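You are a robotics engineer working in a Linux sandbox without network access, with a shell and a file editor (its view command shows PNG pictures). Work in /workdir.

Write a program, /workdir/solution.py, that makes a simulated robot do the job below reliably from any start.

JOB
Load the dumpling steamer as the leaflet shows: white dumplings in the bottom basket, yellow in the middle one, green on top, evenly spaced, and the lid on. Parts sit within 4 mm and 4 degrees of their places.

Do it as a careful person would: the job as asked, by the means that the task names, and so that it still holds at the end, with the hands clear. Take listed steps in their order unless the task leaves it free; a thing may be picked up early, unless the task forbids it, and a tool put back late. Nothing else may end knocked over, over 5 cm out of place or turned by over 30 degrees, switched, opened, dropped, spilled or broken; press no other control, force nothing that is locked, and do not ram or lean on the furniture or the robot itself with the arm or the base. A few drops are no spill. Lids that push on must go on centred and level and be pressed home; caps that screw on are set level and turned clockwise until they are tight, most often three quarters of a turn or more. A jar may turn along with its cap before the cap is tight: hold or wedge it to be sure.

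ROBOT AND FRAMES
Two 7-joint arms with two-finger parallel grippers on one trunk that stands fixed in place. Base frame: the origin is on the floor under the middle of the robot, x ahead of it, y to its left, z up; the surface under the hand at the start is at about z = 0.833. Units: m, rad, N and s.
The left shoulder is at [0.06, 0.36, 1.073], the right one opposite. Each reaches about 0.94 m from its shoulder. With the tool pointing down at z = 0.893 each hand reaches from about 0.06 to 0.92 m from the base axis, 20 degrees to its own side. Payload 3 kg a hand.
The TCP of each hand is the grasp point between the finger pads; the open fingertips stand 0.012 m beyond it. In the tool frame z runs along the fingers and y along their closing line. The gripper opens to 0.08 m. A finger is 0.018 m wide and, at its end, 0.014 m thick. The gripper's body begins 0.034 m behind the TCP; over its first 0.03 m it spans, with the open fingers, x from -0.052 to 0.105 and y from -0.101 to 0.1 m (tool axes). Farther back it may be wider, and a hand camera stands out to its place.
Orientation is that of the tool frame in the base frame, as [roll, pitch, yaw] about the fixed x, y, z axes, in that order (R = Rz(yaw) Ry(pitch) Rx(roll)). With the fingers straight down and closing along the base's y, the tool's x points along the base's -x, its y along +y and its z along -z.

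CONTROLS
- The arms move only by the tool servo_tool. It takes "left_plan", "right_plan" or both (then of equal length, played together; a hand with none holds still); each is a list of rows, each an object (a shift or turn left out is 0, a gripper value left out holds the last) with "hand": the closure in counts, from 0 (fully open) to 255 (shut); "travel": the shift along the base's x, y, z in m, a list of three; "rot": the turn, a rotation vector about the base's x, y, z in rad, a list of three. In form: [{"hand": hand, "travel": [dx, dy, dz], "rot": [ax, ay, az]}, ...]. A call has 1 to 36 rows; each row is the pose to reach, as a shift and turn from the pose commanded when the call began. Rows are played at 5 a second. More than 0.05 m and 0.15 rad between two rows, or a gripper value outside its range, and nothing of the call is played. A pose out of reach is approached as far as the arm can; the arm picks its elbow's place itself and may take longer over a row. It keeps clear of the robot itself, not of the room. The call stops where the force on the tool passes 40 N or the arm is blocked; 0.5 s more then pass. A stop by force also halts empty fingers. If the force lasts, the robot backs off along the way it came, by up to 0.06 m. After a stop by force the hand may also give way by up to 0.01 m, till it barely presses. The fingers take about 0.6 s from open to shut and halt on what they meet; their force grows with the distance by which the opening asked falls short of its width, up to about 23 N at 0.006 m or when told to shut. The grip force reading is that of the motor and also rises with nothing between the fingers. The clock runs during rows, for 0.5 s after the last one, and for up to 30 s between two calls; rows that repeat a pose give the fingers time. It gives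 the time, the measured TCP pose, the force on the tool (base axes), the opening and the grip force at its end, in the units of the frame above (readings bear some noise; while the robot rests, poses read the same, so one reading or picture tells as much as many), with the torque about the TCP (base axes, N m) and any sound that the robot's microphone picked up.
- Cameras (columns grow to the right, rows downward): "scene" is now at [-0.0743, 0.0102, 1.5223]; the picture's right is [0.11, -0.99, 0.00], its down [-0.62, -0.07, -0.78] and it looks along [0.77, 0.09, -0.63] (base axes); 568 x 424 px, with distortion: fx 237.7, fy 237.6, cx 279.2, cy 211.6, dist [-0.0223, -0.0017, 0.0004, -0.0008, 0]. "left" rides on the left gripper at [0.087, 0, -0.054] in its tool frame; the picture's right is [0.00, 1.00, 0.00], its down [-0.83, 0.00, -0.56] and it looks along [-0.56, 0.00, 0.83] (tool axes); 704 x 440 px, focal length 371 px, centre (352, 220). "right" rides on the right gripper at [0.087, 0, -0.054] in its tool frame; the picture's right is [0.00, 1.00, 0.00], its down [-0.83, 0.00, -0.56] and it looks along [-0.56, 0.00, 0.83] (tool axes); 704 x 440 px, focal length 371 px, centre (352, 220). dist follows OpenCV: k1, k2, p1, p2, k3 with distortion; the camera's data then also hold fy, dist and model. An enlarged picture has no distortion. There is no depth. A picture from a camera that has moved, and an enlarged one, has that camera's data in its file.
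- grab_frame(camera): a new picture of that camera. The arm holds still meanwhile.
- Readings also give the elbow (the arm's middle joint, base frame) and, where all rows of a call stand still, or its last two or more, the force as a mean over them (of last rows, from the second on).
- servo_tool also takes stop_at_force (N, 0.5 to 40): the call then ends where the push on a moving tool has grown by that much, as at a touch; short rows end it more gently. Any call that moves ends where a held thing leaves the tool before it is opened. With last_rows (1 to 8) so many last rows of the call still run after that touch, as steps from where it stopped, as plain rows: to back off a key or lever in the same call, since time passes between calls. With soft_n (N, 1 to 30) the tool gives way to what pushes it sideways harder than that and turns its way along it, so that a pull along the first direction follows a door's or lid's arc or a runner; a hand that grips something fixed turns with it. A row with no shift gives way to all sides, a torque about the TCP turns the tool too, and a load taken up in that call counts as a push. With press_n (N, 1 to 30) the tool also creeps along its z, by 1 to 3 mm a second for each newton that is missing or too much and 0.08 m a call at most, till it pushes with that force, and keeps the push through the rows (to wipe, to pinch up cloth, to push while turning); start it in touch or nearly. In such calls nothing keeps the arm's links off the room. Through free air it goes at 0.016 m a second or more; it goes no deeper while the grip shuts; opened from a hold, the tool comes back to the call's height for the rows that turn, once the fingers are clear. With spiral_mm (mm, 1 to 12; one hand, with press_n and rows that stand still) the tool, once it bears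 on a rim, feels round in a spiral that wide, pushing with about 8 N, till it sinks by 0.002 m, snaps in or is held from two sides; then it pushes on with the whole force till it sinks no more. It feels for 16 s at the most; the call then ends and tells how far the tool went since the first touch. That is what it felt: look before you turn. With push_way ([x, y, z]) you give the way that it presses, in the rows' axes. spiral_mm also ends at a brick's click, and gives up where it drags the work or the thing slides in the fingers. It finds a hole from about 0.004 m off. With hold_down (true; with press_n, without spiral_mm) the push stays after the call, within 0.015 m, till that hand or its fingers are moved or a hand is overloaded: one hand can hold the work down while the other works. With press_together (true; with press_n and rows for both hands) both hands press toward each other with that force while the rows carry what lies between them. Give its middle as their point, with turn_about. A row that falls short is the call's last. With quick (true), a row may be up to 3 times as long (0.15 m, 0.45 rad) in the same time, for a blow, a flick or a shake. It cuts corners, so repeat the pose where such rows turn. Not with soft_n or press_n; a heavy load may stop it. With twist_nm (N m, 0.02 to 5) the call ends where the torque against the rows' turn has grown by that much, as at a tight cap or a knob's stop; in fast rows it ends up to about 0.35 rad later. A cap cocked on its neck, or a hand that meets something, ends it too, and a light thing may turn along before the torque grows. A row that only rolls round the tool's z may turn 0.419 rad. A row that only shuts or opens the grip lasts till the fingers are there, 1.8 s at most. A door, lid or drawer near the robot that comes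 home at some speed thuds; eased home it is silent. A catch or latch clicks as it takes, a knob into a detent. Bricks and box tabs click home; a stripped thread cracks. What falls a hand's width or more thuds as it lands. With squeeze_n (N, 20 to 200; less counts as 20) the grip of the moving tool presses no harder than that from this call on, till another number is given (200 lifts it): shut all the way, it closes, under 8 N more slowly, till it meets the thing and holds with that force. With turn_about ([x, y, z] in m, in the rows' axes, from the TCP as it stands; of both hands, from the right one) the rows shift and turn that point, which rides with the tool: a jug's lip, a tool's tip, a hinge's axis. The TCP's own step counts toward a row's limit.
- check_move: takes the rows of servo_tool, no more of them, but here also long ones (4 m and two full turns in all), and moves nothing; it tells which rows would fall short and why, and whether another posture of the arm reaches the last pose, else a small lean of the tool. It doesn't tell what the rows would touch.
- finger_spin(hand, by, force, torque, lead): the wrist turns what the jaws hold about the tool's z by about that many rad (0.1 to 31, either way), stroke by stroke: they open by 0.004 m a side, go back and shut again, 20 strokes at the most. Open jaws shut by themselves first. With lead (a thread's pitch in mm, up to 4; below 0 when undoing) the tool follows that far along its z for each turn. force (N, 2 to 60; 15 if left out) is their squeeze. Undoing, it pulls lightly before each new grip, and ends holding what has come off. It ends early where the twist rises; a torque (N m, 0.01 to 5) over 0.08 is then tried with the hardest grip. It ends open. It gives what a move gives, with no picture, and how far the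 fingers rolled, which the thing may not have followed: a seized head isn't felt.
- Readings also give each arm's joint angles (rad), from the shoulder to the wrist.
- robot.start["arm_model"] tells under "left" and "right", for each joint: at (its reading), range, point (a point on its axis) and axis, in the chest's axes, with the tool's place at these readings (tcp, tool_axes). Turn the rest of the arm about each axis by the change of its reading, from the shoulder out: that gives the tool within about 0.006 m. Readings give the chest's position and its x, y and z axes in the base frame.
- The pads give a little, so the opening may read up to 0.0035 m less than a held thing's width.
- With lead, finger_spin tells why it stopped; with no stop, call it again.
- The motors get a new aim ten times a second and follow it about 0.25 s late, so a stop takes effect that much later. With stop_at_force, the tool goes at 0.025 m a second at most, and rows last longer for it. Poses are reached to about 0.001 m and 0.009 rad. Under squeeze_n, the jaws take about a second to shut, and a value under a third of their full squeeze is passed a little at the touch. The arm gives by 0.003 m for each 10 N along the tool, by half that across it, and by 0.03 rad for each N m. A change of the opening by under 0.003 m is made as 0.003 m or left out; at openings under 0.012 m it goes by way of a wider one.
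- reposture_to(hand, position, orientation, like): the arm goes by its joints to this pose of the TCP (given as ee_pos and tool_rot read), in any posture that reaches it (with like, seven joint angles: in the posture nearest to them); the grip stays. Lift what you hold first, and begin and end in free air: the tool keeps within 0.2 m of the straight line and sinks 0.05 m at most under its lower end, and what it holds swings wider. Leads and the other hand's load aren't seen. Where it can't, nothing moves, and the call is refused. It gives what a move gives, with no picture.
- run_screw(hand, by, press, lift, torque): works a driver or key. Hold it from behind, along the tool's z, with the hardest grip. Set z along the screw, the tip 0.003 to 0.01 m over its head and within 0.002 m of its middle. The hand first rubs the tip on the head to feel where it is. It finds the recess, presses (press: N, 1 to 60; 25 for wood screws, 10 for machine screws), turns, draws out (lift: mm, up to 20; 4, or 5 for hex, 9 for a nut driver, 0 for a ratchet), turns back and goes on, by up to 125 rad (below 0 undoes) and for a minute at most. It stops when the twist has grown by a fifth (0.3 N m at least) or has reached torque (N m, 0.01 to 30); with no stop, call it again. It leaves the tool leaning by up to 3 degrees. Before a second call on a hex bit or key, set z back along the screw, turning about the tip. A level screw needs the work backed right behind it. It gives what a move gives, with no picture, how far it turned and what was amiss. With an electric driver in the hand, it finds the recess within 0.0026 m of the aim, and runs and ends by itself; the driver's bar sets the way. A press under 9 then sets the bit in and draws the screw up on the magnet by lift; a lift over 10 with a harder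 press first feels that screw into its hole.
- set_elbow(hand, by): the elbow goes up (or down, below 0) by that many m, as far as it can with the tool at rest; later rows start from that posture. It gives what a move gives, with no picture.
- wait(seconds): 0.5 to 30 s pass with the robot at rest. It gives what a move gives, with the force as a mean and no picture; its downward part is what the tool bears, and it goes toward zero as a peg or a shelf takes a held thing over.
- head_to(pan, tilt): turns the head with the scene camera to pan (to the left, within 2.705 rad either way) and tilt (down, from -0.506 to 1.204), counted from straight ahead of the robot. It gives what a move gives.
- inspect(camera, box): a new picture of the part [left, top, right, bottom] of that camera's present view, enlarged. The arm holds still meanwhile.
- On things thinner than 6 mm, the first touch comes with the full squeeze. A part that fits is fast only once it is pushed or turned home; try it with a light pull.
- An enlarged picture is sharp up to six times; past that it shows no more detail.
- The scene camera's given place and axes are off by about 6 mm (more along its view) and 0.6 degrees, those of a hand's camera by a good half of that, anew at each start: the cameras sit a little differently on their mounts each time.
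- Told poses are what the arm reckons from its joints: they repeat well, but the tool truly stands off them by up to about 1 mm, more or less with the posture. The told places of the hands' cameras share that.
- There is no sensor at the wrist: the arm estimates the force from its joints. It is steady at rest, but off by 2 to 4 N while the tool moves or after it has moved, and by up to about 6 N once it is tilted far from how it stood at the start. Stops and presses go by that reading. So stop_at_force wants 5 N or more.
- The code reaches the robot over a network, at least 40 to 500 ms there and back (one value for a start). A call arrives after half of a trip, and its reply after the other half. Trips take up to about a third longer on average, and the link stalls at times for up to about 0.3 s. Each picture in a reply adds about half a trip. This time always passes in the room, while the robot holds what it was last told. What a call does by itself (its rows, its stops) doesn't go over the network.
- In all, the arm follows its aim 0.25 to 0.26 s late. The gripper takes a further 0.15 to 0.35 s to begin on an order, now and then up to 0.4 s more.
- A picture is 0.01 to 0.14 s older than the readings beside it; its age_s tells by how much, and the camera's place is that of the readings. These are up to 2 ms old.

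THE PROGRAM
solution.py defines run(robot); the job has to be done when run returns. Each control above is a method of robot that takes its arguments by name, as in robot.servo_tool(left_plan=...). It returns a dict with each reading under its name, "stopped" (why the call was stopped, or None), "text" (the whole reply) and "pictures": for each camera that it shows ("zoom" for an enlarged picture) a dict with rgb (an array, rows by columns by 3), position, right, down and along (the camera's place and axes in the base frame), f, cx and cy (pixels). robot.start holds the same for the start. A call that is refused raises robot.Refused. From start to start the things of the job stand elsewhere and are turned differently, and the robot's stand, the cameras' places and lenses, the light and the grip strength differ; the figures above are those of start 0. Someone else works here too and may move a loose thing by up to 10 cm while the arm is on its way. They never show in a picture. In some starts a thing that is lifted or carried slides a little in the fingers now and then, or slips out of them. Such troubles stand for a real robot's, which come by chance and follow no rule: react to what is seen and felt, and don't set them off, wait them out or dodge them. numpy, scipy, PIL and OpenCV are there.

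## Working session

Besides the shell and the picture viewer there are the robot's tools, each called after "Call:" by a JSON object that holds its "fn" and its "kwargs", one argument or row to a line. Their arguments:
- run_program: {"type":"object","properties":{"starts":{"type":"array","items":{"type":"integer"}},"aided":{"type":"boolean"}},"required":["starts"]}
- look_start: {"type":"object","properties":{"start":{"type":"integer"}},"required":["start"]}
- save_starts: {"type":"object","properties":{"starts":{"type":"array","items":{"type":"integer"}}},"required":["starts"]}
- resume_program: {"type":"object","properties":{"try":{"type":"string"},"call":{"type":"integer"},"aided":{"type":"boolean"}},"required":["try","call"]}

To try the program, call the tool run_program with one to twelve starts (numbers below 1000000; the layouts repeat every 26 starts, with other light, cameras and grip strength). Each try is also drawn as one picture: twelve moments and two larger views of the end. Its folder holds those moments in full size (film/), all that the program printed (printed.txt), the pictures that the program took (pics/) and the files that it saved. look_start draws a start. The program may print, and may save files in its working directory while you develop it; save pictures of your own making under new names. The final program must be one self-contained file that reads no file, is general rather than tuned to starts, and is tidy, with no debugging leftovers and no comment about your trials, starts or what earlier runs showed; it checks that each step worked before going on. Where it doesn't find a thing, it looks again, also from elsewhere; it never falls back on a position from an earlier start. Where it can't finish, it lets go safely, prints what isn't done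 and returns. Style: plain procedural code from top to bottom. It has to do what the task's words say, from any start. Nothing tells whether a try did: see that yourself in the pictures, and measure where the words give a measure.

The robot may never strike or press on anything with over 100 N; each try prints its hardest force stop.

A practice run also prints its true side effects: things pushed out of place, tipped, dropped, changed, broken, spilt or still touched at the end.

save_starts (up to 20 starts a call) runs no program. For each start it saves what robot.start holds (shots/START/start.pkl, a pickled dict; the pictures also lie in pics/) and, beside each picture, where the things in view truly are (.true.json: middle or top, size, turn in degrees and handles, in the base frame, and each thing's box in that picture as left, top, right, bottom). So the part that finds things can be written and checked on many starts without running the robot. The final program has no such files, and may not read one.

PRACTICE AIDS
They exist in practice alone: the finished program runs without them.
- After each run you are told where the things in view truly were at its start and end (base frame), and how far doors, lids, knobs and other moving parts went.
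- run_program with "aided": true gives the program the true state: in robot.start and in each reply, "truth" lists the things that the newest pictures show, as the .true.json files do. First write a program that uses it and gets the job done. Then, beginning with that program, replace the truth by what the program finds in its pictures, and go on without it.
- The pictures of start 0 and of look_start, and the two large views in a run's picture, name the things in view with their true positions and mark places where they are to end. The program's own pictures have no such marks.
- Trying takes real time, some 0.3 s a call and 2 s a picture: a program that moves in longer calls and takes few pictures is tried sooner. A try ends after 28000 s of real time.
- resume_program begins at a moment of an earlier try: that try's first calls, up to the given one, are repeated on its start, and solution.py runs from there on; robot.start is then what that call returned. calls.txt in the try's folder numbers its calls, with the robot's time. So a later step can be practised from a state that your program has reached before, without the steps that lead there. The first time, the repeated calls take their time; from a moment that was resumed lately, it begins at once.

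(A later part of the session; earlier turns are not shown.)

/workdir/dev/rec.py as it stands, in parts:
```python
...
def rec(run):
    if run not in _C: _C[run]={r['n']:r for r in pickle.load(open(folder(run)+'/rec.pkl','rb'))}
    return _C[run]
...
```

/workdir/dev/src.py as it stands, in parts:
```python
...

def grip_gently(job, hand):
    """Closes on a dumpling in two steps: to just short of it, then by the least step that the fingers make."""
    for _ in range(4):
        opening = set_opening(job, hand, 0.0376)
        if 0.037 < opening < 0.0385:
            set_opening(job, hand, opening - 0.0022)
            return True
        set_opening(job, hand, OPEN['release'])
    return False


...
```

```bash
cd /workdir && cat > solution.py <<'E'
import numpy as np
def tr(robot,label):
    o=robot.grab_frame(camera='left')
    print(label,[(t['name'][:8],t['centre'],t['yaw'],t['tilt']) for t in o['truth'] if abs(t['centre'][0]-0.76)<0.06 and abs(t['centre'][1]-0.065)<0.06 and t['centre'][2]>0.96])
def sh(o): print(o['left_ee_pos'],o['left_tool_rot'],o['left_opening'],o['left_wrist_force'],o['left_ft_torque'],o['stopped'],[l for l in o['text'].split('\n') if 'sound' in l])
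def run(robot):
    sh(robot.start)
    print(robot.start['text'])
    tr(robot,'after open')
    sh(robot.servo_tool(left_plan=[{'travel':[0,0,0.01*k]} for k in range(1,6)]))
    tr(robot,'after lift')
E
python - <<'E'
import sys; sys.path.insert(0,'/workdir/dev')
from rec import *
R=rec('025_44')
for n in (313,314,315,316): print(n,R[n]['kw'] if n==315 else '',R[n]['out']['text'][:900],'\n')
E
```

```text
313  time_s: 541.3
left_ee_pos: [0.7767, 0.132, 1.0807]
left_tool_rot: [-3.138, -0.003, 2.878]
left_wrist_force: [0.8, 0.7, -1.0]
left_ft_torque: [-0.14, 0.23, 0.05]
left_opening: 0.0056
left_finger_force: 28.5
left_joint angles: [0.272, 0.74, 0.063, 0.948, -0.038, 1.459, 0.059]
left_elbow: [0.3219, 0.2811, 1.2511]
right_ee_pos: [0.4411, -0.5988, 1.1707]
right_tool_rot: [-3.14, -0.003, -3.138]
right_wrist_force: [-0.8, 0.4, 0.8]
right_ft_torque: [0.05, -0.13, 0.01]
right_opening: 0.0412
right_finger_force: 0.1
right_joint angles: [0.155, -0.435, -0.602, 2.175, -0.25, 1.342, -0.347]
right_elbow: [-0.0031, -0.4168, 1.388]
left joints allow a turn about the tool's z of: [3.84, -2.094]
chest position: [0.0002, 0.0001, 1.0728]
chest axes: [[1.0, 0.0, 0.0], [0.0, 1.0, 0.0], [0.0, 0.0, 1.0]]
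head pan, tilt: [0.061, 0.562] 

314  time_s: 543.6
left_ee_pos: [0.7768, 0.1321, 1.0379]
left_tool_rot: [-3.135, 0.002, 2.878]
left_wrist_force: [1.0, 0.1, 2.7]
left_ft_torque: [-0.05, 0.27, 0.09]
left_opening: 0.006
left_finger_force: 27.5
left_joint angles: [0.267, 0.724, 0.063, 1.086, -0.037, 1.33, 0.061]
left_elbow: [0.3199, 0.2833, 1.255]
right_ee_pos: [0.4409, -0.5989, 1.1708]
right_tool_rot: [-3.14, -0.003, -3.138]
right_wrist_force: [-0.9, 0.0, 1.1]
right_ft_torque: [0.07, -0.08, 0.0]
right_opening: 0.0412
right_finger_force: 0.0
right_joint angles: [0.155, -0.435, -0.602, 2.175, -0.25, 1.342, -0.347]
right_elbow: [-0.0031, -0.4168, 1.388]
left joints allow a turn about the tool's z of: [3.84, -2.094]
chest position: [0.0001, 0.0001, 1.0728]
chest axes: [[1.0, 0.0, 0.0001], [0.0, 1.0, 0.0], [-0.0001, 0.0, 1.0]]
head pan, tilt: [0.061, 0.562] 

315 {'left_plan': [{'hand': 159.375}]} time_s: 544.8
left_ee_pos: [0.7768, 0.1308, 1.0358]
left_tool_rot: [3.136, 0.009, 2.878]
left_wrist_force: [0.5, -0.4, 0.7]
left_mean force: [0.17, 0.1, 1.59]
left_ft_torque: [0.08, 0.16, 0.07]
left_opening: 0.03
left_finger_force: 0.0
left_joint angles: [0.274, 0.721, 0.059, 1.098, -0.045, 1.316, 0.066]
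left_elbow: [0.319, 0.282, 1.2559]
right_ee_pos: [0.441, -0.5989, 1.1708]
right_tool_rot: [-3.14, -0.003, -3.138]
right_wrist_force: [-0.9, 0.0, 1.1]
right_mean force: [-0.85, 0.03, 1.12]
right_ft_torque: [0.07, -0.09, 0.0]
right_opening: 0.0412
right_finger_force: 0.0
right_joint angles: [0.155, -0.435, -0.602, 2.175, -0.25, 1.342, -0.347]
right_elbow: [-0.0031, -0.4168, 1.388]
left joints allow a turn about the tool's z of: [3.84, -2.094]
chest position: [0.0002, 0.0001, 1.0728]
chest axes: [[1.0, 0.0, 0.0], [0.0, 1.0, 0.0], [0.0, 0.0, 1.0]]
head pan, tilt: [0.061, 0.562] 

316  time_s: 546.6
left_ee_pos: [0.7768, 0.1315, 1.0859]
left_tool_rot: [3.136, 0.009, 2.878]
left_wrist_force: [0.1, -0.6, -0.1]
left_ft_torque: [0.03, 0.1, -0.07]
left_opening: 0.03
left_finger_force: 0.1
left_joint angles: [0.276, 0.728, 0.059, 0.96, -0.045, 1.449, 0.063]
left_elbow: [0.3199, 0.2809, 1.2539]
right_ee_pos: [0.4411, -0.5989, 1.1707]
right_tool_rot: [-3.14, -0.003, -3.138]
right_wrist_force: [-0.5, 0.1, 1.0]
right_ft_torque: [0.06, -0.07, -0.01]
right_opening: 0.0412
right_finger_force: 0.0
right_joint angles: [0.155, -0.435, -0.602, 2.175, -0.25, 1.342, -0.347]
right_elbow: [-0.0031, -0.4168, 1.388]
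left joints allow a turn about the tool's z of: [3.84, -2.094]
chest position: [0.0003, 0.0001, 1.0728]
chest axes: [[1.0, 0.0, -0.0001], [0.0, 1.0, 0.0], [0.0001, 0.0, 1.0]]
head pan, tilt: [0.061, 0.562] 
```

Call:
{"fn": "resume_program", "kwargs": {
  "try": "025_start44",
  "call": 315,
  "aided": true
}}

```text
start 44: the program ran to its end; ended at 547 s after 3 calls; force stops 0; side effects: none; picture: runs/027_start44/film.png
truly, at the start (base frame, m): bamboo basket middle [0.665, 0.23, 0.861], turned -90.0 degrees; white dumpling middle [0.636, -0.073, 0.855], turned -91.0 degrees; white dumpling middle [0.701, -0.14, 0.855], turned -51.0 degrees; white dumpling middle [0.785, -0.288, 0.847], turned -152.0 degrees; bamboo basket middle [0.84, 0.23, 0.861], turned -55.0 degrees; yellow dumpling middle [0.635, -0.139, 0.855], turned -91.0 degrees; yellow dumpling middle [0.701, -0.206, 0.855], turned -51.0 degrees; yellow dumpling middle [0.768, -0.074, 0.855], turned -11.0 degrees; bamboo basket middle [0.752, 0.383, 0.861], turned -20.0 degrees; green dumpling middle [0.635, -0.205, 0.855], turned -91.0 degrees; green dumpling middle [0.702, -0.074, 0.855], turned -51.0 degrees; green dumpling middle [0.767, -0.14, 0.855], turned -11.0 degrees; bamboo lid middle [0.95, -0.194, 0.854], turned -98.0 degrees; dumpling board middle [0.701, -0.14, 0.837], turned -91.0 degrees; steamer pot middle [0.76, 0.065, 0.868], turned 0.0 degrees
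truly, at the end (base frame, m): bamboo basket middle [0.76, 0.065, 0.924], turned -1.0 degrees; white dumpling middle [0.79, 0.047, 0.921], turned -40.0 degrees; bamboo basket middle [0.759, 0.066, 0.973], turned 0.0 degrees; yellow dumpling middle [0.789, 0.048, 0.97], turned -82.0 degrees; yellow dumpling middle [0.732, 0.052, 0.97], turned -39.0 degrees; yellow dumpling middle [0.759, 0.1, 0.97], turned -100.0 degrees; bamboo basket middle [0.759, 0.064, 1.022], turned 0.0 degrees; green dumpling middle [0.635, -0.205, 0.855], turned -91.0 degrees; green dumpling middle [0.702, -0.074, 0.855], turned -51.0 degrees; green dumpling middle [0.767, -0.14, 0.855], turned -11.0 degrees; bamboo lid middle [0.95, -0.194, 0.854], turned -98.0 degrees; steamer pot middle [0.76, 0.065, 0.868], turned 0.0 degrees; steamer leaflet middle [1.052, 0.18, 0.966], turned -90.0 degrees; dumpling board middle [0.701, -0.14, 0.837], turned -91.0 degrees
[0.777, 0.131, 1.036] [3.136, 0.009, 2.878] 0.03 [0.5, -0.4, 0.7] [0.08, 0.16, 0.07] None []
time_s: 544.8
left_ee_pos: [0.777, 0.131, 1.036]
left_tool_rot: [3.136, 0.009, 2.878]
left_wrist_force: [0.5, -0.4, 0.7]
left_mean force: [0.17, 0.1, 1.59]
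left_ft_torque: [0.08, 0.16, 0.07]
left_opening: 0.03
left_finger_force: 0.0
left_joint angles: [0.274, 0.721, 0.059, 1.098, -0.045, 1.316, 0.066]
left_elbow: [0.3189, 0.282, 1.2559]
right_ee_pos: [0.4409, -0.5991, 1.1705]
right_tool_rot: [-3.14, -0.003, -3.138]
right_wrist_force: [-0.9, 0.0, 1.1]
right_mean force: [-0.85, 0.03, 1.12]
right_ft_torque: [0.07, -0.09, 0.0]
right_opening: 0.0412
right_finger_force: 0.0
right_joint angles: [0.155, -0.435, -0.602, 2.175, -0.25, 1.342, -0.347]
right_elbow: [-0.0029, -0.417, 1.3878]
left joints allow a turn about the tool's z of: [3.84, -2.094]
chest position: [0.0002, 0.0001, 1.0728]
chest axes: [[1.0, 0.0, 0.0], [0.0, 1.0, 0.0], [0.0, 0.0, 1.0]]
head pan, tilt: [0.061, 0.562]
after open [('bamboo b', [0.759, 0.066, 0.973], 0.0, 0), ('yellow d', [0.789, 0.048, 0.97], -82.0, 0), ('yellow d', [0.759, 0.1, 0.97], -100.0, 0), ('bamboo b', [0.759, 0.064, 1.022], 0.0, 0)]
[0.7769, 0.1315, 1.0858] [3.136, 0.009, 2.878] 0.03 [0.0, -0.9, -0.7] [0.08, 0.07, -0.03] None []
after lift [('bamboo b', [0.759, 0.066, 0.973], 0.0, 0), ('yellow d', [0.789, 0.048, 0.97], -82.0, 0), ('yellow d', [0.732, 0.052, 0.97], -39.0, 0), ('yellow d', [0.759, 0.1, 0.97], -100.0, 0), ('bamboo b', [0.759, 0.064, 1.022], 0.0, 0)]
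```

```bash
cd /workdir && cat > solution.py <<'E'
import numpy as np
rng=np.random.default_rng(1)
def tr(robot):
    o=robot.grab_frame(camera='left')
    return [t for t in o['truth'] if abs(t['centre'][0]-0.76)<0.06 and abs(t['centre'][1]-0.065)<0.06 and t['centre'][2]>0.96]
def run(robot):
    S=lambda rows,**k: robot.servo_tool(left_plan=rows,**k)
    P=lambda o: np.array(o['left_ee_pos'])
    o=S([{'hand':159.375}]); A=tr(robot)
    o=S([{'travel':[0,0,0.005]},{'travel':[0,0,0.01]}])
    o=S([{'travel':[0,0,-0.005]},{'travel':[0,0,-0.008]}])
    for k in range(48):
        mode=k%3
        o=S([{'hand':255}]); p0=P(o)
        o=S([{'travel':[0,0,0.01]},{'travel':[0,0,0.02]}])
        d=np.r_[rng.uniform(-0.0015,0.0015,2),(-0.003,-0.003,0.0)[mode]]; r=np.r_[rng.uniform(-0.015,0.015,2),0]
        o=S([{'travel':(d+[0,0,-0.005*j]).tolist(),'rot':r.tolist()} for j in range(1,5)]); p1=P(o); F=o['left_wrist_force']
        if mode==1: o=S([{'travel':[0,0,0.003]}]); d[2]=0
        o=S([{'hand':159.375}]); p2=P(o)
        B=tr(robot); mv=[]
        for t in B:
            u=min([u for u in A if u['name']==t['name']],key=lambda u:np.linalg.norm(np.array(u['centre'])-t['centre']),default=None)
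            if u and np.linalg.norm(np.array(u['centre'])-t['centre'])<0.02: mv.append('%s%.0f/%.0f'%(t['name'][0],1e3*np.linalg.norm(np.array(u['centre'])-t['centre']),t['yaw']-u['yaw']))
        A=B
        print(k,mode,np.round(1e3*(p1-p0),1),F,np.round(1e3*(p2-p1),1),' '.join(mv))
        o=S([{'travel':(-d+[0,0,0.01]).tolist(),'rot':(-r).tolist()},{'travel':(-d).tolist(),'rot':(-r).tolist()}])
E
```

```text
(no output)
```

Call:
{"fn": "resume_program", "kwargs": {
  "try": "025_start44",
  "call": 314,
  "aided": true
}}

```text
start 44: the program ran to its end; ended at 844 s after 308 calls; force stops 0; side effects: none; picture: runs/028_start44/film.png
truly, at the start (base frame, m): bamboo basket middle [0.665, 0.23, 0.861], turned -90.0 degrees; white dumpling middle [0.636, -0.073, 0.855], turned -91.0 degrees; white dumpling middle [0.701, -0.14, 0.855], turned -51.0 degrees; white dumpling middle [0.785, -0.288, 0.847], turned -152.0 degrees; bamboo basket middle [0.84, 0.23, 0.861], turned -55.0 degrees; yellow dumpling middle [0.635, -0.139, 0.855], turned -91.0 degrees; yellow dumpling middle [0.701, -0.206, 0.855], turned -51.0 degrees; yellow dumpling middle [0.768, -0.074, 0.855], turned -11.0 degrees; bamboo basket middle [0.752, 0.383, 0.861], turned -20.0 degrees; green dumpling middle [0.635, -0.205, 0.855], turned -91.0 degrees; green dumpling middle [0.702, -0.074, 0.855], turned -51.0 degrees; green dumpling middle [0.767, -0.14, 0.855], turned -11.0 degrees; bamboo lid middle [0.95, -0.194, 0.854], turned -98.0 degrees; dumpling board middle [0.701, -0.14, 0.837], turned -91.0 degrees; steamer pot middle [0.76, 0.065, 0.868], turned 0.0 degrees
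truly, at the end (base frame, m): bamboo basket middle [0.758, 0.065, 0.924], turned -2.0 degrees; bamboo basket middle [0.759, 0.065, 0.973], turned -2.0 degrees; yellow dumpling middle [0.784, 0.033, 0.97], turned -96.0 degrees; bamboo basket middle [0.76, 0.065, 1.022], turned -6.0 degrees; green dumpling middle [0.635, -0.205, 0.855], turned -91.0 degrees; green dumpling middle [0.702, -0.074, 0.855], turned -51.0 degrees; green dumpling middle [0.767, -0.14, 0.855], turned -11.0 degrees; bamboo lid middle [0.95, -0.194, 0.854], turned -98.0 degrees; steamer pot middle [0.76, 0.065, 0.868], turned 0.0 degrees; steamer leaflet middle [1.052, 0.18, 0.966], turned -90.0 degrees; dumpling board middle [0.701, -0.14, 0.837], turned -91.0 degrees
/0 b2/1
15 0 [-0.9 -0.9 -0.3] [-1.3, 1.5, 6.6] [-0.1 -0.1  0. ] b0/0 y0/0 y0/0 b3/-1
16 1 [ 0.5 -0.2 -0.1] [1.3, -0.6, 3.4] [-0.1  0.   0. ] b0/0 y1/0 y0/0 b1/1
17 2 [0.9 1.  0. ] [-0.8, -0.3, 0.5] [0. 0. 0.] b0/0 y0/0 y0/0 b2/-1
18 0 [ 1.3  0.2 -0.6] [1.4, -0.1, 5.4] [-0.1 -0.2  0.1] b0/0 y0/0 y0/0 b1/-1
19 1 [ 0.8  1.3 -0.1] [0.6, 0.9, 3.7] [-1.  -0.5  0.3] b0/0 y0/0 y0/0 b1/-1
20 2 [ 0.8 -0.6  0.7] [0.6, 0.2, 2.4] [-0.2  0.  -1.2] b0/0 y0/0 y0/0 b2/0
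21 0 [ 1.1 -1.  -0.3] [1.7, 0.5, 3.9] [-0.1 -0.1  0.1] b0/0 y1/0 y0/0 b1/0
22 1 [-0.5 -0.3 -0.2] [0.0, 1.6, 5.6] [-0.1 -0.3 -0.3] b0/0 y1/0 y0/0 b2/-2
23 2 [ 0.  -1.2  0. ] [-0.1, -1.0, -0.7] [-0.2  0.  -0.5] b1/0 y0/0 y0/0 b1/0
24 0 [-0.8  0.2 -1. ] [0.9, -2.5, 3.5] [ 0.  -0.1 -0.1] b3/-1 y16/-13 y6/-8 b2/-1
25 1 [ 0.5 -0.3 -0.5] [-1.2, 0.3, 5.8] [ 0.  -0.2  0.1] b1/-1 y0/0 y2/0 b2/1
26 2 [ 0.7 -0.7  0.9] [0.7, -0.2, 1.0] [-0.3  0.3 -1.3] b1/0 y1/-1 y1/-1 b1/0
27 0 [ 1.9 -0.6 -0.3] [1.1, -0.6, 4.5] [-0.1 -0.1 -0.1] b1/-1 y1/0 y0/0 b1/-1
28 1 [-0.6  1.3 -0.1] [-0.2, -0.5, 5.2] [-0.2 -0.2 -0.4] b0/0 y0/0 y0/0 b4/-2
29 2 [0.5 0.  1.4] [0.7, 0.2, 1.3] [-0.4  0.1 -1.5] b0/0 y0/0 y0/0 b1/1
30 0 [ 0.5  1.5 -0.3] [0.1, 0.7, 4.3] [0. 0. 0.] b0/0 y0/0 y0/0 b1/0
31 1 [ 0.2 -1.1 -0.3] [1.8, -0.9, 3.4] [-0.1  0.   0. ] b0/0 y0/0 y0/0 b2/-1
32 2 [-0.4 -0.6  0.2] [-0.3, 0.2, 0.0] [ 0.  -0.1  0.1] b0/0 y0/0 y0/0 b1/0
33 0 [1.6 1.1 0.1] [0.0, 0.3, 2.8] [-0.1 -0.1  0. ] b0/0 y0/0 y0/0 b2/1
34 1 [ 0.6  1.1 -0.1] [0.4, 0.8, 4.7] [-0.2 -0.1 -0.3] b0/0 y0/0 y0/0 b0/-1
35 2 [-1.3  0.   0.5] [-0.1, -0.6, 2.6] [ 0.  -0.1 -1.1] b1/0 y0/0 y0/0 b2/0
36 0 [ 0.5  1.3 -0.2] [1.6, -0.4, 4.4] [0.1 0.1 0. ] b1/0 y0/0 y0/0 b1/0
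37 1 [ 0.3 -1.2 -0.3] [-1.0, 0.9, 5.6] [ 0.   0.1 -0.6] b1/0 y0/0 y0/0 b2/0
38 2 [-0.3  1.1  0.1] [-0.8, -0.7, 1.0] [0. 0. 0.] b1/0 y0/0 y0/0 b2/0
39 0 [-0.3 -0.6 -0.2] [1.1, -0.2, 3.5] [-0.1  0.   0. ] b1/0 y0/0 y0/0 b1/0
40 1 [-0.2  0.8  0. ] [0.8, 0.0, 4.7] [ 0.3 -0.3 -0.4] b0/0 y1/0 y0/0 b1/0
41 2 [ 0.5 -0.9  0.1] [-0.2, -0.8, 1.6] [ 0.  -0.1  0. ] b0/0 y0/0 y0/0 b1/0
42 0 [-0.9  1.4 -0.5] [1.5, 0.0, 4.2] [-0.2  0.   0.1] b0/0 y0/0 y0/0 b2/0
43 1 [ 0.7 -0.8 -0.2] [-0.6, -1.1, 5.5] [-0.2  0.9 -0.4] b0/1 y0/0 y0/0 b2/1
44 2 [-1.4  0.4  0.9] [-0.4, 1.1, 4.0] [-0.2 -0.3 -0.9] b0/0 y0/0 y0/0 b2/-1
45 0 [ 0.9 -0.9  0. ] [0.1, -0.3, 4.4] [ 0.  -0.1  0. ] b0/0 y0/0 y0/0 b3/1
46 1 [-1.3 -0.2 -0.1] [0.2, 0.8, 5.1] [-0.1 -0.4 -0.7] b0/0 y0/0 y0/0 b1/-1
47 2 [1.2 0.1 0.7] [0.5, 1.0, 2.9] [ 0.1 -0.3 -1.3] b0/0 y1/0 y0/0 b2/1
```

```bash
cd /workdir && head -16 runs/028_start44/printed.txt
```

```text
0 0 [-0.1  1.4 -0.2] [-0.5, -1.3, 4.1] [0.  0.1 0. ] b0/0 y0/0 y1/0 b2/0
1 1 [ 0.4 -0.3 -0.3] [0.3, -0.5, 2.8] [-0.4 -0.2 -0.4] b0/0 y0/0 y0/0 b1/1
2 2 [ 0.6 -1.6  1. ] [-0.2, 0.1, 0.7] [-0.2 -0.1 -1. ] b1/0 y1/0 y1/0 b2/-1
3 0 [ 0.   0.6 -0.7] [0.1, -0.8, 2.8] [-0.1  0.   0. ] b1/0 y1/0 y0/0 b3/0
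4 1 [-0.6  0.1 -0.3] [0.7, 0.7, 3.4] [-0.2  0.1  0.3] b0/0 y0/0 y0/0 b1/1
5 2 [ 1.4 -0.9  1. ] [-0.3, 0.0, 1.7] [-0.1 -0.2 -1.3] b0/0 y0/0 y0/0 b2/0
6 0 [ 1.1  0.7 -0.1] [1.0, -0.1, 4.4] [-0.1 -0.1  0. ] b1/0 y0/0 y0/0 b2/0
7 1 [-0.6  1.9 -0.4] [0.6, 0.3, 4.1] [-0.2 -0.2  0. ] b1/0 y1/0 y0/0 b2/-2
8 2 [1.2 0.4 0.9] [-0.4, 0.8, 2.2] [ 0.   0.1 -1.1] b0/0 y0/0 y0/0 b1/1
9 0 [-1.1  0.3 -0.3] [-0.1, 1.4, 5.3] [-0.1 -0.1  0.2] b0/0 y0/0 y0/0 b2/-1
10 1 [ 1.1  1.2 -0.5] [1.2, 1.1, 4.4] [-0.1 -0.2  0.2] b0/0 y0/0 y0/0 b2/2
11 2 [1.3 0.2 0.5] [-0.2, -0.2, 2.2] [ 0.1 -0.2 -1.2] b0/0 y0/0 y0/0 b1/-1
12 0 [-1.1  0.9  0.2] [-0.4, -0.1, 4.2] [-0.1  0.   0. ] b0/0 y0/0 y0/0 b3/-1
13 1 [-0.6  0.9 -0.6] [1.0, 1.3, 4.0] [-0.3 -0.1  0.7] b0/0 y0/0 y0/0 b1/1
14 2 [1.8 1.6 1. ] [0.5, -0.5, 2.1] [ 0.  -0.3 -1. ] b0/0 y0/0 y0/0 b2/1
15 0 [-0.9 -0.9 -0.3] [-1.3, 1.5, 6.6] [-0.1 -0.1  0. ] b0/0 y0/0 y0/0 b3/-1
```

```bash
cd /workdir && grep -n "grab_frame" runs/028_start44/calls.txt | tail -49 | sed -n 25,27p; cat > solution.py <<'E'
import numpy as np
def tr(robot,label):
    o=robot.grab_frame(camera='left')
    print(label,[(t['name'][:8],t['centre'],t['yaw'],t['tilt']) for t in o['truth'] if abs(t['centre'][0]-0.76)<0.06 and abs(t['centre'][1]-0.065)<0.06 and t['centre'][2]>0.9])
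def sh(o): print(o['left_ee_pos'],o['left_tool_rot'],o['left_opening'],o['left_wrist_force'],o['left_ft_torque'],o['stopped'],[l for l in o['text'].split('\n') if 'sound' in l])
def run(robot):
    sh(robot.start)
    tr(robot,'now')
    sh(robot.servo_tool(left_plan=[{'hand':255*(1-0.03/0.08)}]))
    tr(robot,'after open')
E
```

```text
469:469 695.1 s grab_frame
475:475 701.1 s grab_frame
482:482 707.6 s grab_frame
```

Call:
{"fn": "resume_program", "kwargs": {
  "try": "028_start44",
  "call": 473,
  "aided": true
}}

```text
start 44: the program ran to its end; ended at 701 s after 3 calls; force stops 0; side effects: none; picture: runs/029_start44/film.png
truly, at the start (base frame, m): bamboo basket middle [0.665, 0.23, 0.861], turned -90.0 degrees; white dumpling middle [0.636, -0.073, 0.855], turned -91.0 degrees; white dumpling middle [0.701, -0.14, 0.855], turned -51.0 degrees; white dumpling middle [0.785, -0.288, 0.847], turned -152.0 degrees; bamboo basket middle [0.84, 0.23, 0.861], turned -55.0 degrees; yellow dumpling middle [0.635, -0.139, 0.855], turned -91.0 degrees; yellow dumpling middle [0.701, -0.206, 0.855], turned -51.0 degrees; yellow dumpling middle [0.768, -0.074, 0.855], turned -11.0 degrees; bamboo basket middle [0.752, 0.383, 0.861], turned -20.0 degrees; green dumpling middle [0.635, -0.205, 0.855], turned -91.0 degrees; green dumpling middle [0.702, -0.074, 0.855], turned -51.0 degrees; green dumpling middle [0.767, -0.14, 0.855], turned -11.0 degrees; bamboo lid middle [0.95, -0.194, 0.854], turned -98.0 degrees; dumpling board middle [0.701, -0.14, 0.837], turned -91.0 degrees; steamer pot middle [0.76, 0.065, 0.868], turned 0.0 degrees
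truly, at the end (base frame, m): bamboo basket middle [0.758, 0.065, 0.924], turned -1.0 degrees; bamboo basket middle [0.757, 0.067, 0.973], turned -1.0 degrees; yellow dumpling middle [0.783, 0.033, 0.97], turned -95.0 degrees; bamboo basket middle [0.757, 0.065, 1.022], turned -5.0 degrees; green dumpling middle [0.635, -0.205, 0.855], turned -91.0 degrees; green dumpling middle [0.702, -0.074, 0.855], turned -51.0 degrees; green dumpling middle [0.767, -0.14, 0.855], turned -11.0 degrees; bamboo lid middle [0.95, -0.194, 0.854], turned -98.0 degrees; steamer pot middle [0.76, 0.065, 0.868], turned 0.0 degrees; steamer leaflet middle [1.052, 0.18, 0.966], turned -90.0 degrees; dumpling board middle [0.701, -0.14, 0.837], turned -91.0 degrees
[0.7756, 0.1319, 1.0373] [-3.135, 0.002, 2.883] 0.0052 [0.9, -2.5, 3.5] [0.22, 0.15, 0.17] None []
now [('bamboo b', [0.758, 0.065, 0.924], -1.0, 0), ('bamboo b', [0.757, 0.067, 0.973], -1.0, 0), ('yellow d', [0.783, 0.033, 0.97], -95.0, 0), ('yellow d', [0.755, 0.095, 0.97], -108.0, 0), ('bamboo b', [0.758, 0.065, 1.022], -5.0, 0)]
[0.7756, 0.1318, 1.0372] [-3.136, 0.002, 2.883] 0.0304 [0.5, -2.1, 0.7] [0.19, 0.13, 0.16] None []
after open [('bamboo b', [0.758, 0.065, 0.924], -1.0, 0), ('bamboo b', [0.757, 0.067, 0.973], -1.0, 0), ('yellow d', [0.783, 0.033, 0.97], -95.0, 0), ('yellow d', [0.755, 0.095, 0.97], -108.0, 0), ('bamboo b', [0.757, 0.065, 1.022], -5.0, 0)]
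```

```bash
cd /workdir && cat > solution.py <<'E'
import numpy as np
def tr(robot,label):
    o=robot.grab_frame(camera='left')
    print(label,[(t['name'][:8],t['centre'],t['yaw'],t['tilt']) for t in o['truth'] if abs(t['centre'][0]-0.76)<0.06 and abs(t['centre'][1]-0.065)<0.06 and t['centre'][2]>0.9])
def sh(o): print(o['left_ee_pos'],o['left_tool_rot'],o['left_opening'],o['left_wrist_force'],o['left_ft_torque'],o['stopped'],[l for l in o['text'].split('\n') if 'sound' in l])
def run(robot):
    sh(robot.start)
    tr(robot,'now')
E
```

```text
(no output)
```

Call:
{"fn": "resume_program", "kwargs": {
  "try": "028_start44",
  "call": 472,
  "aided": true
}}

```text
start 44: the program ran to its end; ended at 698 s after 1 calls; force stops 0; side effects: ds basket2 is still touched; picture: runs/030_start44/film.png
truly, at the start (base frame, m): bamboo basket middle [0.665, 0.23, 0.861], turned -90.0 degrees; white dumpling middle [0.636, -0.073, 0.855], turned -91.0 degrees; white dumpling middle [0.701, -0.14, 0.855], turned -51.0 degrees; white dumpling middle [0.785, -0.288, 0.847], turned -152.0 degrees; bamboo basket middle [0.84, 0.23, 0.861], turned -55.0 degrees; yellow dumpling middle [0.635, -0.139, 0.855], turned -91.0 degrees; yellow dumpling middle [0.701, -0.206, 0.855], turned -51.0 degrees; yellow dumpling middle [0.768, -0.074, 0.855], turned -11.0 degrees; bamboo basket middle [0.752, 0.383, 0.861], turned -20.0 degrees; green dumpling middle [0.635, -0.205, 0.855], turned -91.0 degrees; green dumpling middle [0.702, -0.074, 0.855], turned -51.0 degrees; green dumpling middle [0.767, -0.14, 0.855], turned -11.0 degrees; bamboo lid middle [0.95, -0.194, 0.854], turned -98.0 degrees; dumpling board middle [0.701, -0.14, 0.837], turned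 -91.0 degrees; steamer pot middle [0.76, 0.065, 0.868], turned 0.0 degrees
truly, at the end (base frame, m): bamboo basket middle [0.76, 0.065, 0.924], turned -1.0 degrees; white dumpling middle [0.76, 0.099, 0.921], turned -146.0 degrees; bamboo basket middle [0.759, 0.065, 0.973], turned 0.0 degrees; yellow dumpling middle [0.789, 0.048, 0.97], turned -82.0 degrees; yellow dumpling middle [0.76, 0.099, 0.97], turned -100.0 degrees; bamboo basket middle [0.759, 0.065, 1.041], turned -5.0 degrees; green dumpling middle [0.635, -0.205, 0.855], turned -91.0 degrees; green dumpling middle [0.702, -0.074, 0.855], turned -51.0 degrees; green dumpling middle [0.767, -0.14, 0.855], turned -11.0 degrees; bamboo lid middle [0.95, -0.194, 0.854], turned -98.0 degrees; steamer pot middle [0.76, 0.065, 0.868], turned 0.0 degrees; steamer leaflet middle [1.052, 0.18, 0.966], turned -90.0 degrees; dumpling board middle [0.701, -0.14, 0.837], turned -91.0 degrees
[0.7771, 0.1316, 1.0577] [3.138, 0.0, 2.881] 0.0056 [0.0, -0.1, -0.9] [0.15, 0.0, -0.11] None []
now [('bamboo b', [0.76, 0.065, 0.924], -1.0, 0), ('white du', [0.76, 0.099, 0.921], -146.0, 0), ('bamboo b', [0.759, 0.065, 0.973], 0.0, 0), ('yellow d', [0.789, 0.048, 0.97], -82.0, 0), ('yellow d', [0.76, 0.099, 0.97], -100.0, 0), ('bamboo b', [0.759, 0.065, 1.041], -5.0, 1)]
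```

```bash
cd /workdir && cat > dev/x_jolt.py <<'E'
import numpy as np
rng=np.random.default_rng(2)
def tr(robot):
    o=robot.grab_frame(camera='left')
    return [t for t in o['truth'] if abs(t['centre'][0]-0.76)<0.06 and abs(t['centre'][1]-0.065)<0.06 and t['centre'][2]>0.9]
def run(robot):
    S=lambda rows,**k: robot.servo_tool(left_plan=rows,**k)
    P=lambda o: np.array(o['left_ee_pos'])
    o=S([{'hand':159.375}]); A=tr(robot)
    o=S([{'travel':[0,0,0.005]},{'travel':[0,0,0.01]}])
    o=S([{'travel':[0,0,-0.005]},{'travel':[0,0,-0.008]}])
    res={}
    for k in range(60):
        mode=(-0.003,0.0012,0.003)[k%3]; dz=[]
        for _ in range(5):
            o=S([{'hand':255}]); p0=P(o)
            d=np.r_[rng.uniform(-0.0015,0.0015,2),mode]; r=np.r_[rng.uniform(-0.012,0.012,2),0]
            o=S([{'travel':[0,0,0.01]},{'travel':[0,0,0.015]}]+[{'travel':(d+[0,0,0.005*j]).tolist(),'rot':r.tolist()} for j in (2,1,0.5,0)]); dz.append(round(1e3*(P(o)-p0)[2],1))
            o=S([{'hand':159.375},{'travel':(-d+[0,0,0.006]).tolist(),'rot':(-r).tolist()}][:1])
            o=S([{'travel':(-d+[0,0,0.006]).tolist(),'rot':(-r).tolist()},{'travel':(-d).tolist(),'rot':(-r).tolist()}])
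        B=tr(robot); mv=[]
        for t in B:
            u=min([u for u in A if u['name']==t['name']],key=lambda u:np.linalg.norm(np.array(u['centre'])-t['centre']),default=None)
            if u and 'dump' in t['name'] and np.linalg.norm(np.array(u['centre'])-t['centre'])<0.03: mv.append('%.0f/%.0f'%(1e3*np.linalg.norm(np.array(u['centre'])-t['centre']),t['yaw']-u['yaw']))
        A=B
        res.setdefault(mode,[]).append(' '.join(mv))
        open('d.txt','a').write(f'{k} {mode} {dz} {mv}\n')
    for m in res: print(m,' | '.join(res[m]))
E
cp dev/x_jolt.py solution.py
```

```text
(no output)
```

Call:
{"fn": "resume_program", "kwargs": {
  "try": "025_start44",
  "call": 314,
  "aided": true
}}

```text
start 44: the program ran to its end; ended at 2135 s after 1264 calls; force stops 0; side effects: none; picture: runs/031_start44/film.png
truly, at the start (base frame, m): bamboo basket middle [0.665, 0.23, 0.861], turned -90.0 degrees; white dumpling middle [0.636, -0.073, 0.855], turned -91.0 degrees; white dumpling middle [0.701, -0.14, 0.855], turned -51.0 degrees; white dumpling middle [0.785, -0.288, 0.847], turned -152.0 degrees; bamboo basket middle [0.84, 0.23, 0.861], turned -55.0 degrees; yellow dumpling middle [0.635, -0.139, 0.855], turned -91.0 degrees; yellow dumpling middle [0.701, -0.206, 0.855], turned -51.0 degrees; yellow dumpling middle [0.768, -0.074, 0.855], turned -11.0 degrees; bamboo basket middle [0.752, 0.383, 0.861], turned -20.0 degrees; green dumpling middle [0.635, -0.205, 0.855], turned -91.0 degrees; green dumpling middle [0.702, -0.074, 0.855], turned -51.0 degrees; green dumpling middle [0.767, -0.14, 0.855], turned -11.0 degrees; bamboo lid middle [0.95, -0.194, 0.854], turned -98.0 degrees; dumpling board middle [0.701,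 -0.14, 0.837], turned -91.0 degrees; steamer pot middle [0.76, 0.065, 0.868], turned 0.0 degrees
truly, at the end (base frame, m): bamboo basket middle [0.759, 0.064, 0.924], turned 0.0 degrees; bamboo basket middle [0.76, 0.065, 0.973], turned 2.0 degrees; yellow dumpling middle [0.79, 0.056, 0.97], turned -70.0 degrees; bamboo basket middle [0.76, 0.064, 1.022], turned -42.0 degrees; green dumpling middle [0.635, -0.205, 0.855], turned -91.0 degrees; green dumpling middle [0.702, -0.074, 0.855], turned -51.0 degrees; green dumpling middle [0.767, -0.14, 0.855], turned -11.0 degrees; bamboo lid middle [0.95, -0.194, 0.854], turned -98.0 degrees; steamer pot middle [0.761, 0.065, 0.868], turned 0.0 degrees; steamer leaflet middle [1.052, 0.18, 0.966], turned -90.0 degrees; dumpling board middle [0.701, -0.14, 0.837], turned -91.0 degrees
-0.003 0/0 1/0 | 0/-1 0/0 | 0/0 0/-1 | 1/0 1/0 | 0/0 0/0 | 2/-1 1/0 | 0/0 1/0 | 2/12 5/12 | 0/-1 0/0 | 0/0 0/0 | 1/0 0/0 | 1/0 1/0 | 1/0 0/0 | 1/0 1/0 | 0/0 0/0 | 1/1 0/1 | 1/-1 2/5 | 1/1 0/0 | 0/0 1/0 | 1/0 1/0
0.0012 0/1 1/0 | 1/1 1/1 | 0/0 1/0 | 1/0 1/0 | 0/0 0/0 | 0/0 0/0 | 0/0 1/0 | 2/1 2/1 | 1/0 1/-1 | 1/0 0/0 | 0/0 0/0 | 1/0 1/0 | 0/0 0/0 | 0/0 1/0 | 0/0 0/-1 | 0/0 0/0 | 1/0 1/0 | 0/0 1/0 | 1/0 0/0 | 1/0 1/0
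0.003 0/0 1/0 | 0/0 0/0 | 1/0 0/0 | 0/0 0/0 | 1/0 0/0 | 1/0 0/0 | 1/1 1/0 | 0/0 0/0 | 1/0 0/1 | 1/0 0/-1 | 1/0 1/0 | 1/0 0/0 | 0/0 0/0 | 1/0 1/0 | 1/-1 0/0 | 0/0 1/0 | 1/-1 1/0 | 0/0 0/0 | 0/0 1/0 | 0/0 0/0
```

```bash
cd /workdir && cat > /tmp/a.py <<'E'
import sys,glob; sys.path.insert(0,'/workdir/dev')
from rec import *
for d in sorted(glob.glob('/workdir/runs/024*')+glob.glob('/workdir/runs/025*')):
    run=d.split('/')[-1].replace('_start','_'); R=rec(run); seq=[];last=-9
    for n,r in R.items():
        if 'grip_gently' in r['stack']:
            h='left' if 'left_plan' in r['kw'] else 'right'
            ask=80*(1-r['kw'][h+'_plan'][0]['hand']/255)
            if n!=last+1: seq.append([h[0]])
            if ask<40: seq[-1].append('%.1f'%(1e3*r['out'][h+'_opening'])+('(%.1f)'%r['out'][h+'_finger_force'] if ask<37 else ''))
            last=n
    print(run,' | '.join(' '.join(s) for s in seq[:8]))
E
python /tmp/a.py
```

```text
024_10 l 37.6 35.0(0.9) | l 38.0 35.3(1.1) | r 38.0 35.3(1.4) | l 37.2 34.6(0.5) | l 37.6 35.0(0.7) | r 37.2 34.6(1.0) | l 37.6 35.0(1.0) | l 38.0 35.3(1.0)
024_14 l 37.8 35.1(0.7) | l 37.2 34.5(1.8) | r 38.1 35.1(0.8) | l 37.2 34.5(1.3) | r 37.2 34.5(1.7) | l 37.5 34.8(1.4) | l 37.8 35.1(1.3) | l 38.1 35.4(1.3)
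024_15 l 37.7 34.8(1.0) | l 37.9 35.3(1.2) | r 37.9 35.3(0.7) | l 37.4 34.8(1.4) | r 37.2 34.8(1.0) | r 37.7 35.0(1.0) | l 37.9 35.3(0.9) | l 37.9 35.3(1.1)
024_17 l 37.8 35.3(0.9) | r 38.0 35.5(0.8) | r 37.4 34.9(0.7) | r 37.8 35.1(1.0) | l 37.8 35.3(1.2) | r 37.2 34.7(1.3) | r 37.8 35.1(1.0) | l 37.4 34.9(1.7)
024_19 l 37.8 35.1(1.1) | l 37.2 34.5(1.2) | r 38.1 35.4(0.8) | l 37.5 34.8(1.1) | l 37.8 35.1(1.6) | l 38.1 35.4(0.9) | r 37.2 34.5(1.4) | l 37.2 34.5(0.8)
024_22 l 37.8 35.2(0.7) | r 38.1 35.5(0.9) | l 37.4 34.9(1.5) | l 37.1 34.9(1.1) | r 37.4 34.9(1.0) | r 37.8 35.2(1.3) | l 37.8 35.2(0.8) | l 37.8 35.2(0.7)
024_24 r 38.1 35.2(0.7) | r 37.2 34.5(1.5) | r 37.4 34.8(1.0) | r 37.8 35.2(1.0) | r 38.1 35.2(0.7) | r 37.4 34.5(1.1) | r 37.6 34.8(0.6) | r 37.8 35.2(1.0)
024_4 l 37.2 34.7(1.3) | l 37.5 35.0(1.1) | r 38.1 35.3(1.0) | l 38.1 35.3(0.4) | l 37.8 35.3(1.1) | l 37.2 34.7(1.3) | l 37.5 35.0(1.1) | l 37.8 35.3(1.7)
024_8 r 38.0 35.3(1.4) | l 37.3 34.7(1.2) | r 37.3 34.6(1.2) | l 37.3 34.6(1.0) | r 37.6 34.9(1.3) | r 38.0 35.3(0.6) | r 37.3 34.6(0.9) | l 37.4 34.7(1.3)
024_9 l 37.8 35.0(1.2) | l 38.0 35.3(0.9) | r 38.0 35.2(0.8) | l 37.8 35.0(0.7) | r 37.2 34.7(1.4) | l 38.0 35.3(0.8) | l 37.7 35.0(0.9) | l 38.0 35.2(0.9)
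025_26 l 37.9 35.2(0.8) | l 37.2 34.7(1.4) | r 38.1 35.4(0.5) | l 37.2 34.7(2.1) | l 37.7 35.0(1.7) | l 38.1 35.2(0.5) | l 37.6 34.8(1.9) | l 37.9 35.0(1.1)
025_27 l 37.6 35.2(1.4) | r 38.0 35.2(0.2) | r 37.2 34.6(1.4) | r 37.6 34.8(1.2) | r 37.8 35.2(0.7) | r 37.2 34.6(2.0) | r 37.6 34.8(0.8) | r 37.8 35.2(0.2)
025_28 r 38.1 35.3(1.7) | l 37.2 34.7(2.0) | l 37.8 35.0(1.4) | r 37.5 35.0(1.8) | l 37.2 34.7(1.7) | r 37.8 35.3(1.0) | r 37.2 34.7(1.4) | l 37.2 34.7(1.9)
025_29 l 37.8 35.1(1.1) | l 37.1 34.7(0.9) | r 37.8 35.5(0.9) | l 37.8 35.1(1.1) | l 37.4 34.7(1.3) | l 37.8 35.5(0.7) | l 37.1 34.7(1.6) | l 37.8 35.5(1.5)
025_31 l 37.3 34.7(0.8) | l 37.6 35.1(1.0) | l 38.2 35.5(1.3) | l 38.0 35.3(0.8) | l 37.1 34.7(1.8) | l 37.6 35.1(1.3) | l 37.4 34.9(1.7) | l 37.8 35.3(0.8)
025_32 r 37.9 35.2(1.5) | r 37.0 37.0 37.0 37.0 | r 37.0 37.0 37.0 37.0 | r 37.0 37.0 37.0 37.0 | r 37.0 37.0 37.0 37.0 | r 37.0 37.2 34.7(1.2) | r 37.6 34.9(1.5) | r 37.9 35.2(1.5)
025_33 r 38.1 35.2(0.9) | l 37.1 34.6(1.0) | r 37.1 34.6(1.1) | r 37.8 35.0(1.0) | l 37.1 34.6(1.0) | l 37.4 34.7(0.8) | r 38.1 35.2(0.8) | l 37.1 34.6(0.8)
025_37 r 38.2 35.6(1.2) | r 37.4 34.9(1.2) | r 38.2 35.3(1.3) | r 37.4 34.9(1.2) | r 38.2 35.3(0.9) | r 37.4 34.9(2.2) | r 37.8 35.3(0.7) | r 37.4 34.9(1.3)
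025_38 l 38.0 35.3(0.6) | l 37.4 34.9(0.6) | r 38.0 35.5(1.5) | l 37.2 34.7(1.1) | r 37.4 34.9(0.9) | l 37.6 35.1(1.6) | l 37.8 35.3(1.2) | l 37.2 34.7(1.6)
025_39 r 38.1 35.3(0.5) | l 38.1 35.3(1.6) | r 37.4 35.0(1.4) | l 37.4 35.0(1.4) | l 37.1 34.7(1.5) | r 37.8 35.3(0.7) | l 37.4 35.0(1.3) | r 37.4 34.7(1.2)
025_42 l 37.0 37.0 37.0 37.0 | l 37.0 37.0 37.0 37.0 | l 37.0 37.0 37.0 37.0 | l 37.0 37.0 37.0 37.0 | l 37.0 37.0 37.0 37.0 | l 37.0 37.0 37.0 37.0 | l 37.0 37.0 37.0 37.0 | l 37.0 37.0 37.0 37.0
025_44 l 37.2 34.8(1.4) | l 37.6 35.2(0.6) | r 38.0 35.2(0.5) | l 37.2 34.8(1.3) | r 37.2 34.8(0.9) | r 37.6 35.2(1.0) | l 37.6 35.2(1.3) | l 38.0 35.2(0.6)
```

```bash
cd /workdir && grep -h "< lower" -A1 runs/02[45]*/log.txt | grep -B1 holding | grep lower | awk '{print $5}' | sort -n | awk '{a[NR]=$1} END{print NR,a[1],a[int(NR*.1)],a[int(NR*.5)],a[int(NR*.9)],a[NR]}'; awk '$1>=60 && $1<=95' runs/025_start42/log.txt | grep "servo" | cut -c1-140 | tail -22
```

```text
89 -0.0002 0.0003 0.0009 0.0019 0.0035
 70  133.4         . servo left 7 [ 0.6481 -0.0699  0.9323] -80/-17 open 30.0 ff 0.0 F [0.8 0.  0.2]   
 72  135.6     . servo left 1 [ 0.648  -0.0687  0.9328] -80/-17 open 46.2 ff 0.1 F [ 1.2  0.9 -0.3]   
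 73  136.5         . servo left 1 [ 0.6481 -0.0696  0.9475] -80/-17 open 46.2 ff 0.0 F [-0.8  2.2 -0.9]   
 74  138.9         . servo left 8 [ 0.642  -0.0246  0.9484] -35/-4 open 46.2 ff 0.0 F [0.  0.3 0.1]   
 75  140.1         . servo left 2 [ 0.641  -0.0258  0.9066] -35/-4 open 46.2 ff 0.0 F [-1.5 -0.4 -0.2]   
 77  141.3         . servo left 1 [ 0.6419 -0.0257  0.9072] -35/-4 open 46.2 ff 0.0 F [-1.2  1.  -0.2]   
 78  144.0         . servo left 10 [ 0.6418 -0.0255  0.8575] -35/-4 open 46.2 ff 0.0 F [-2.4  1.9  2.1]   
 79  145.1       . servo left 1 [ 0.6417 -0.0255  0.8576] -35/-4 open 37.0 ff 0.0 F [-2.4  1.9  2. ]   
 80  146.5       . servo left 1 [ 0.6417 -0.0255  0.8576] -35/-4 open 41.3 ff 0.0 F [-2.3  1.9  2.1]   
 81  147.8       . servo left 1 [ 0.6417 -0.0255  0.8576] -35/-4 open 37.0 ff 0.0 F [-2.4  1.9  2. ]   
 82  149.2       . servo left 1 [ 0.6417 -0.0255  0.8576] -35/-4 open 41.3 ff 0.1 F [-2.4  1.9  2.1]   
 83  150.6       . servo left 1 [ 0.6417 -0.0255  0.8576] -35/-4 open 37.0 ff 0.2 F [-2.4  1.9  2.1]   
 84  152.0       . servo left 1 [ 0.6417 -0.0255  0.8576] -35/-4 open 41.3 ff 0.1 F [-2.4  1.9  2. ]   
 85  153.4       . servo left 1 [ 0.6417 -0.0255  0.8576] -35/-4 open 37.0 ff 0.0 F [-2.3  1.9  2. ]   
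 86  154.8       . servo left 1 [ 0.6417 -0.0255  0.8576] -35/-4 open 41.3 ff 0.1 F [-2.4  1.9  2.1]   
 87  156.0     . servo left 1 [ 0.6417 -0.0255  0.8576] -35/-4 open 46.2 ff 0.0 F [-2.3  1.9  2.1]   
 88  157.9       . servo left 6 [ 0.6415 -0.0251  0.9081] -35/-4 open 46.2 ff 0.0 F [-0.5  1.  -0.4]   
 89  159.6         . servo left 5 [ 0.6414 -0.025   1.0733] -35/-4 open 46.2 ff 0.1 F [-0.5  1.5 -1.4]   
 90  163.6         . servo left 17 [0.7739 0.1526 1.0743] 70/-17 open 46.2 ff 0.1 F [-0.6 -0.4  2.7]   
 92  165.4           . servo left 3 [0.7605 0.1559 1.1696] 70/-17 open 46.2 ff 0.1 F [-1.3  2.5  1.4]   
 93  168.8           . servo left 14 [0.4398 0.6001 1.1695] -0/-0 open 46.2 ff 0.1 F [-1.1  0.7  1.1]   
 94  173.1         . servo right 14 [ 0.6002 -0.0866  1.1703] -0/0 open 79.9 ff 0.0 F [-0.7 -1.6 -0.1]   
```

```bash
cd /workdir && for d in runs/02[45]*; do echo -n "${d#runs/}: "; grep "< find_handles" $d/log.txt | awk '{printf "%.2f ", $5*57.3}'; echo -n " grain(meas/true): "; grep -A1 "< look_at_stack" $d/log.txt | grep -B0 "= <\(basket\|lid\)" | sed -E 's/.*\[[^ ]+ +[^ ]+ +([0-9.]+) *\] lean.*grain (-?[0-9.]+)>.*yaw (-?[0-9.]+).*/\1 \2 \3/' | awk '{k=sprintf("%.0f",($1-0.952)/0.049); e=$2; t=$3; t=t-90*int((t+405)/90-4); e=e-90*int((e+405)/90-4); s[k]+=e; n[k]++; T[k]=t} END{for(k=0;k<3;k++) if(n[k]) printf "%.1f/%d ", s[k]/n[k], T[k]; print ""}'; done; cat dev/ed.py
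```

```text
024_start10: 0.00 -0.50  grain(meas/true): 0.7/1 1.1/1 -0.6/-90 
024_start14: 1.00 -0.50  grain(meas/true): 0.9/1 1.7/2 0.3/-90 
024_start15: 0.50 1.00  grain(meas/true): 0.4/1 0.9/1 -0.5/1 
024_start17: -0.75 -0.25  grain(meas/true): -0.9/-1 -0.3/0 -0.5/-91 
024_start19: 0.00 -0.25  grain(meas/true): 0.2/0 -0.6/-1 -0.2/-90 
024_start22: 1.50 0.25  grain(meas/true): 1.5/1 1.6/1 0.5/-89 
024_start24: 0.50 0.50  grain(meas/true): 
024_start4: -0.25 -0.25  grain(meas/true): -1.1/-1 -0.3/0 -1.4/-91 
024_start8: -0.50 0.25  grain(meas/true): 0.1/0 -0.9/-1 -0.4/-90 
024_start9: 1.25 0.25  grain(meas/true): 0.0/0 0.8/1 0.6/1 
025_start26: -0.50 -0.75  grain(meas/true): -2.5/-2 -0.5/0 -1.4/-1 
025_start27: 0.00 0.25  grain(meas/true): -0.5/-1 -0.1/0 1.1/-90 
025_start28: 0.75 0.50  grain(meas/true): 1.6/1 0.5/0 1.3/1 
025_start29: 0.25 -0.25  grain(meas/true): -0.4/-1 0.3/0 -0.6/-90 
025_start31: 0.00 0.00  grain(meas/true): 1.4/2 -0.3/0 0.1/-90 
025_start32: 0.25 0.25  grain(meas/true): 
025_start33: 0.25 0.25  grain(meas/true): 0.8/1 -0.6/-1 0.9/-90 
025_start37: -0.75 -0.75  grain(meas/true): 
025_start38: -0.25 -0.75  grain(meas/true): -2.4/-2 0.7/1 -1.0/-1 
025_start39: 0.50 1.75  grain(meas/true): 2.7/3 1.0/1 1.6/-88 
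025_start42: 1.00 -0.25  grain(meas/true): -1.0/-1 
025_start44: 0.50 -0.25  grain(meas/true): -0.5/0 0.9/1 0.5/-90 
import re
class Src:
    def __init__(s): s.t=open('/workdir/dev/src.py').read()
    def fn(s,name,new):
        m=re.search(r'^def %s\(.*?(?=^def |^# -----|\Z)'%name,s.t,re.S|re.M); assert m,name
        s.t=s.t[:m.start()]+(new.strip('\n')+'\n\n\n' if new.strip() else '')+s.t[m.end():]
    def rep(s,a,b):
        assert s.t.count(a)==1,(s.t.count(a),a); s.t=s.t.replace(a,b)
    def save(s): open('/workdir/dev/src.py','w').write(s.t.rstrip('\n')+'\n')
```

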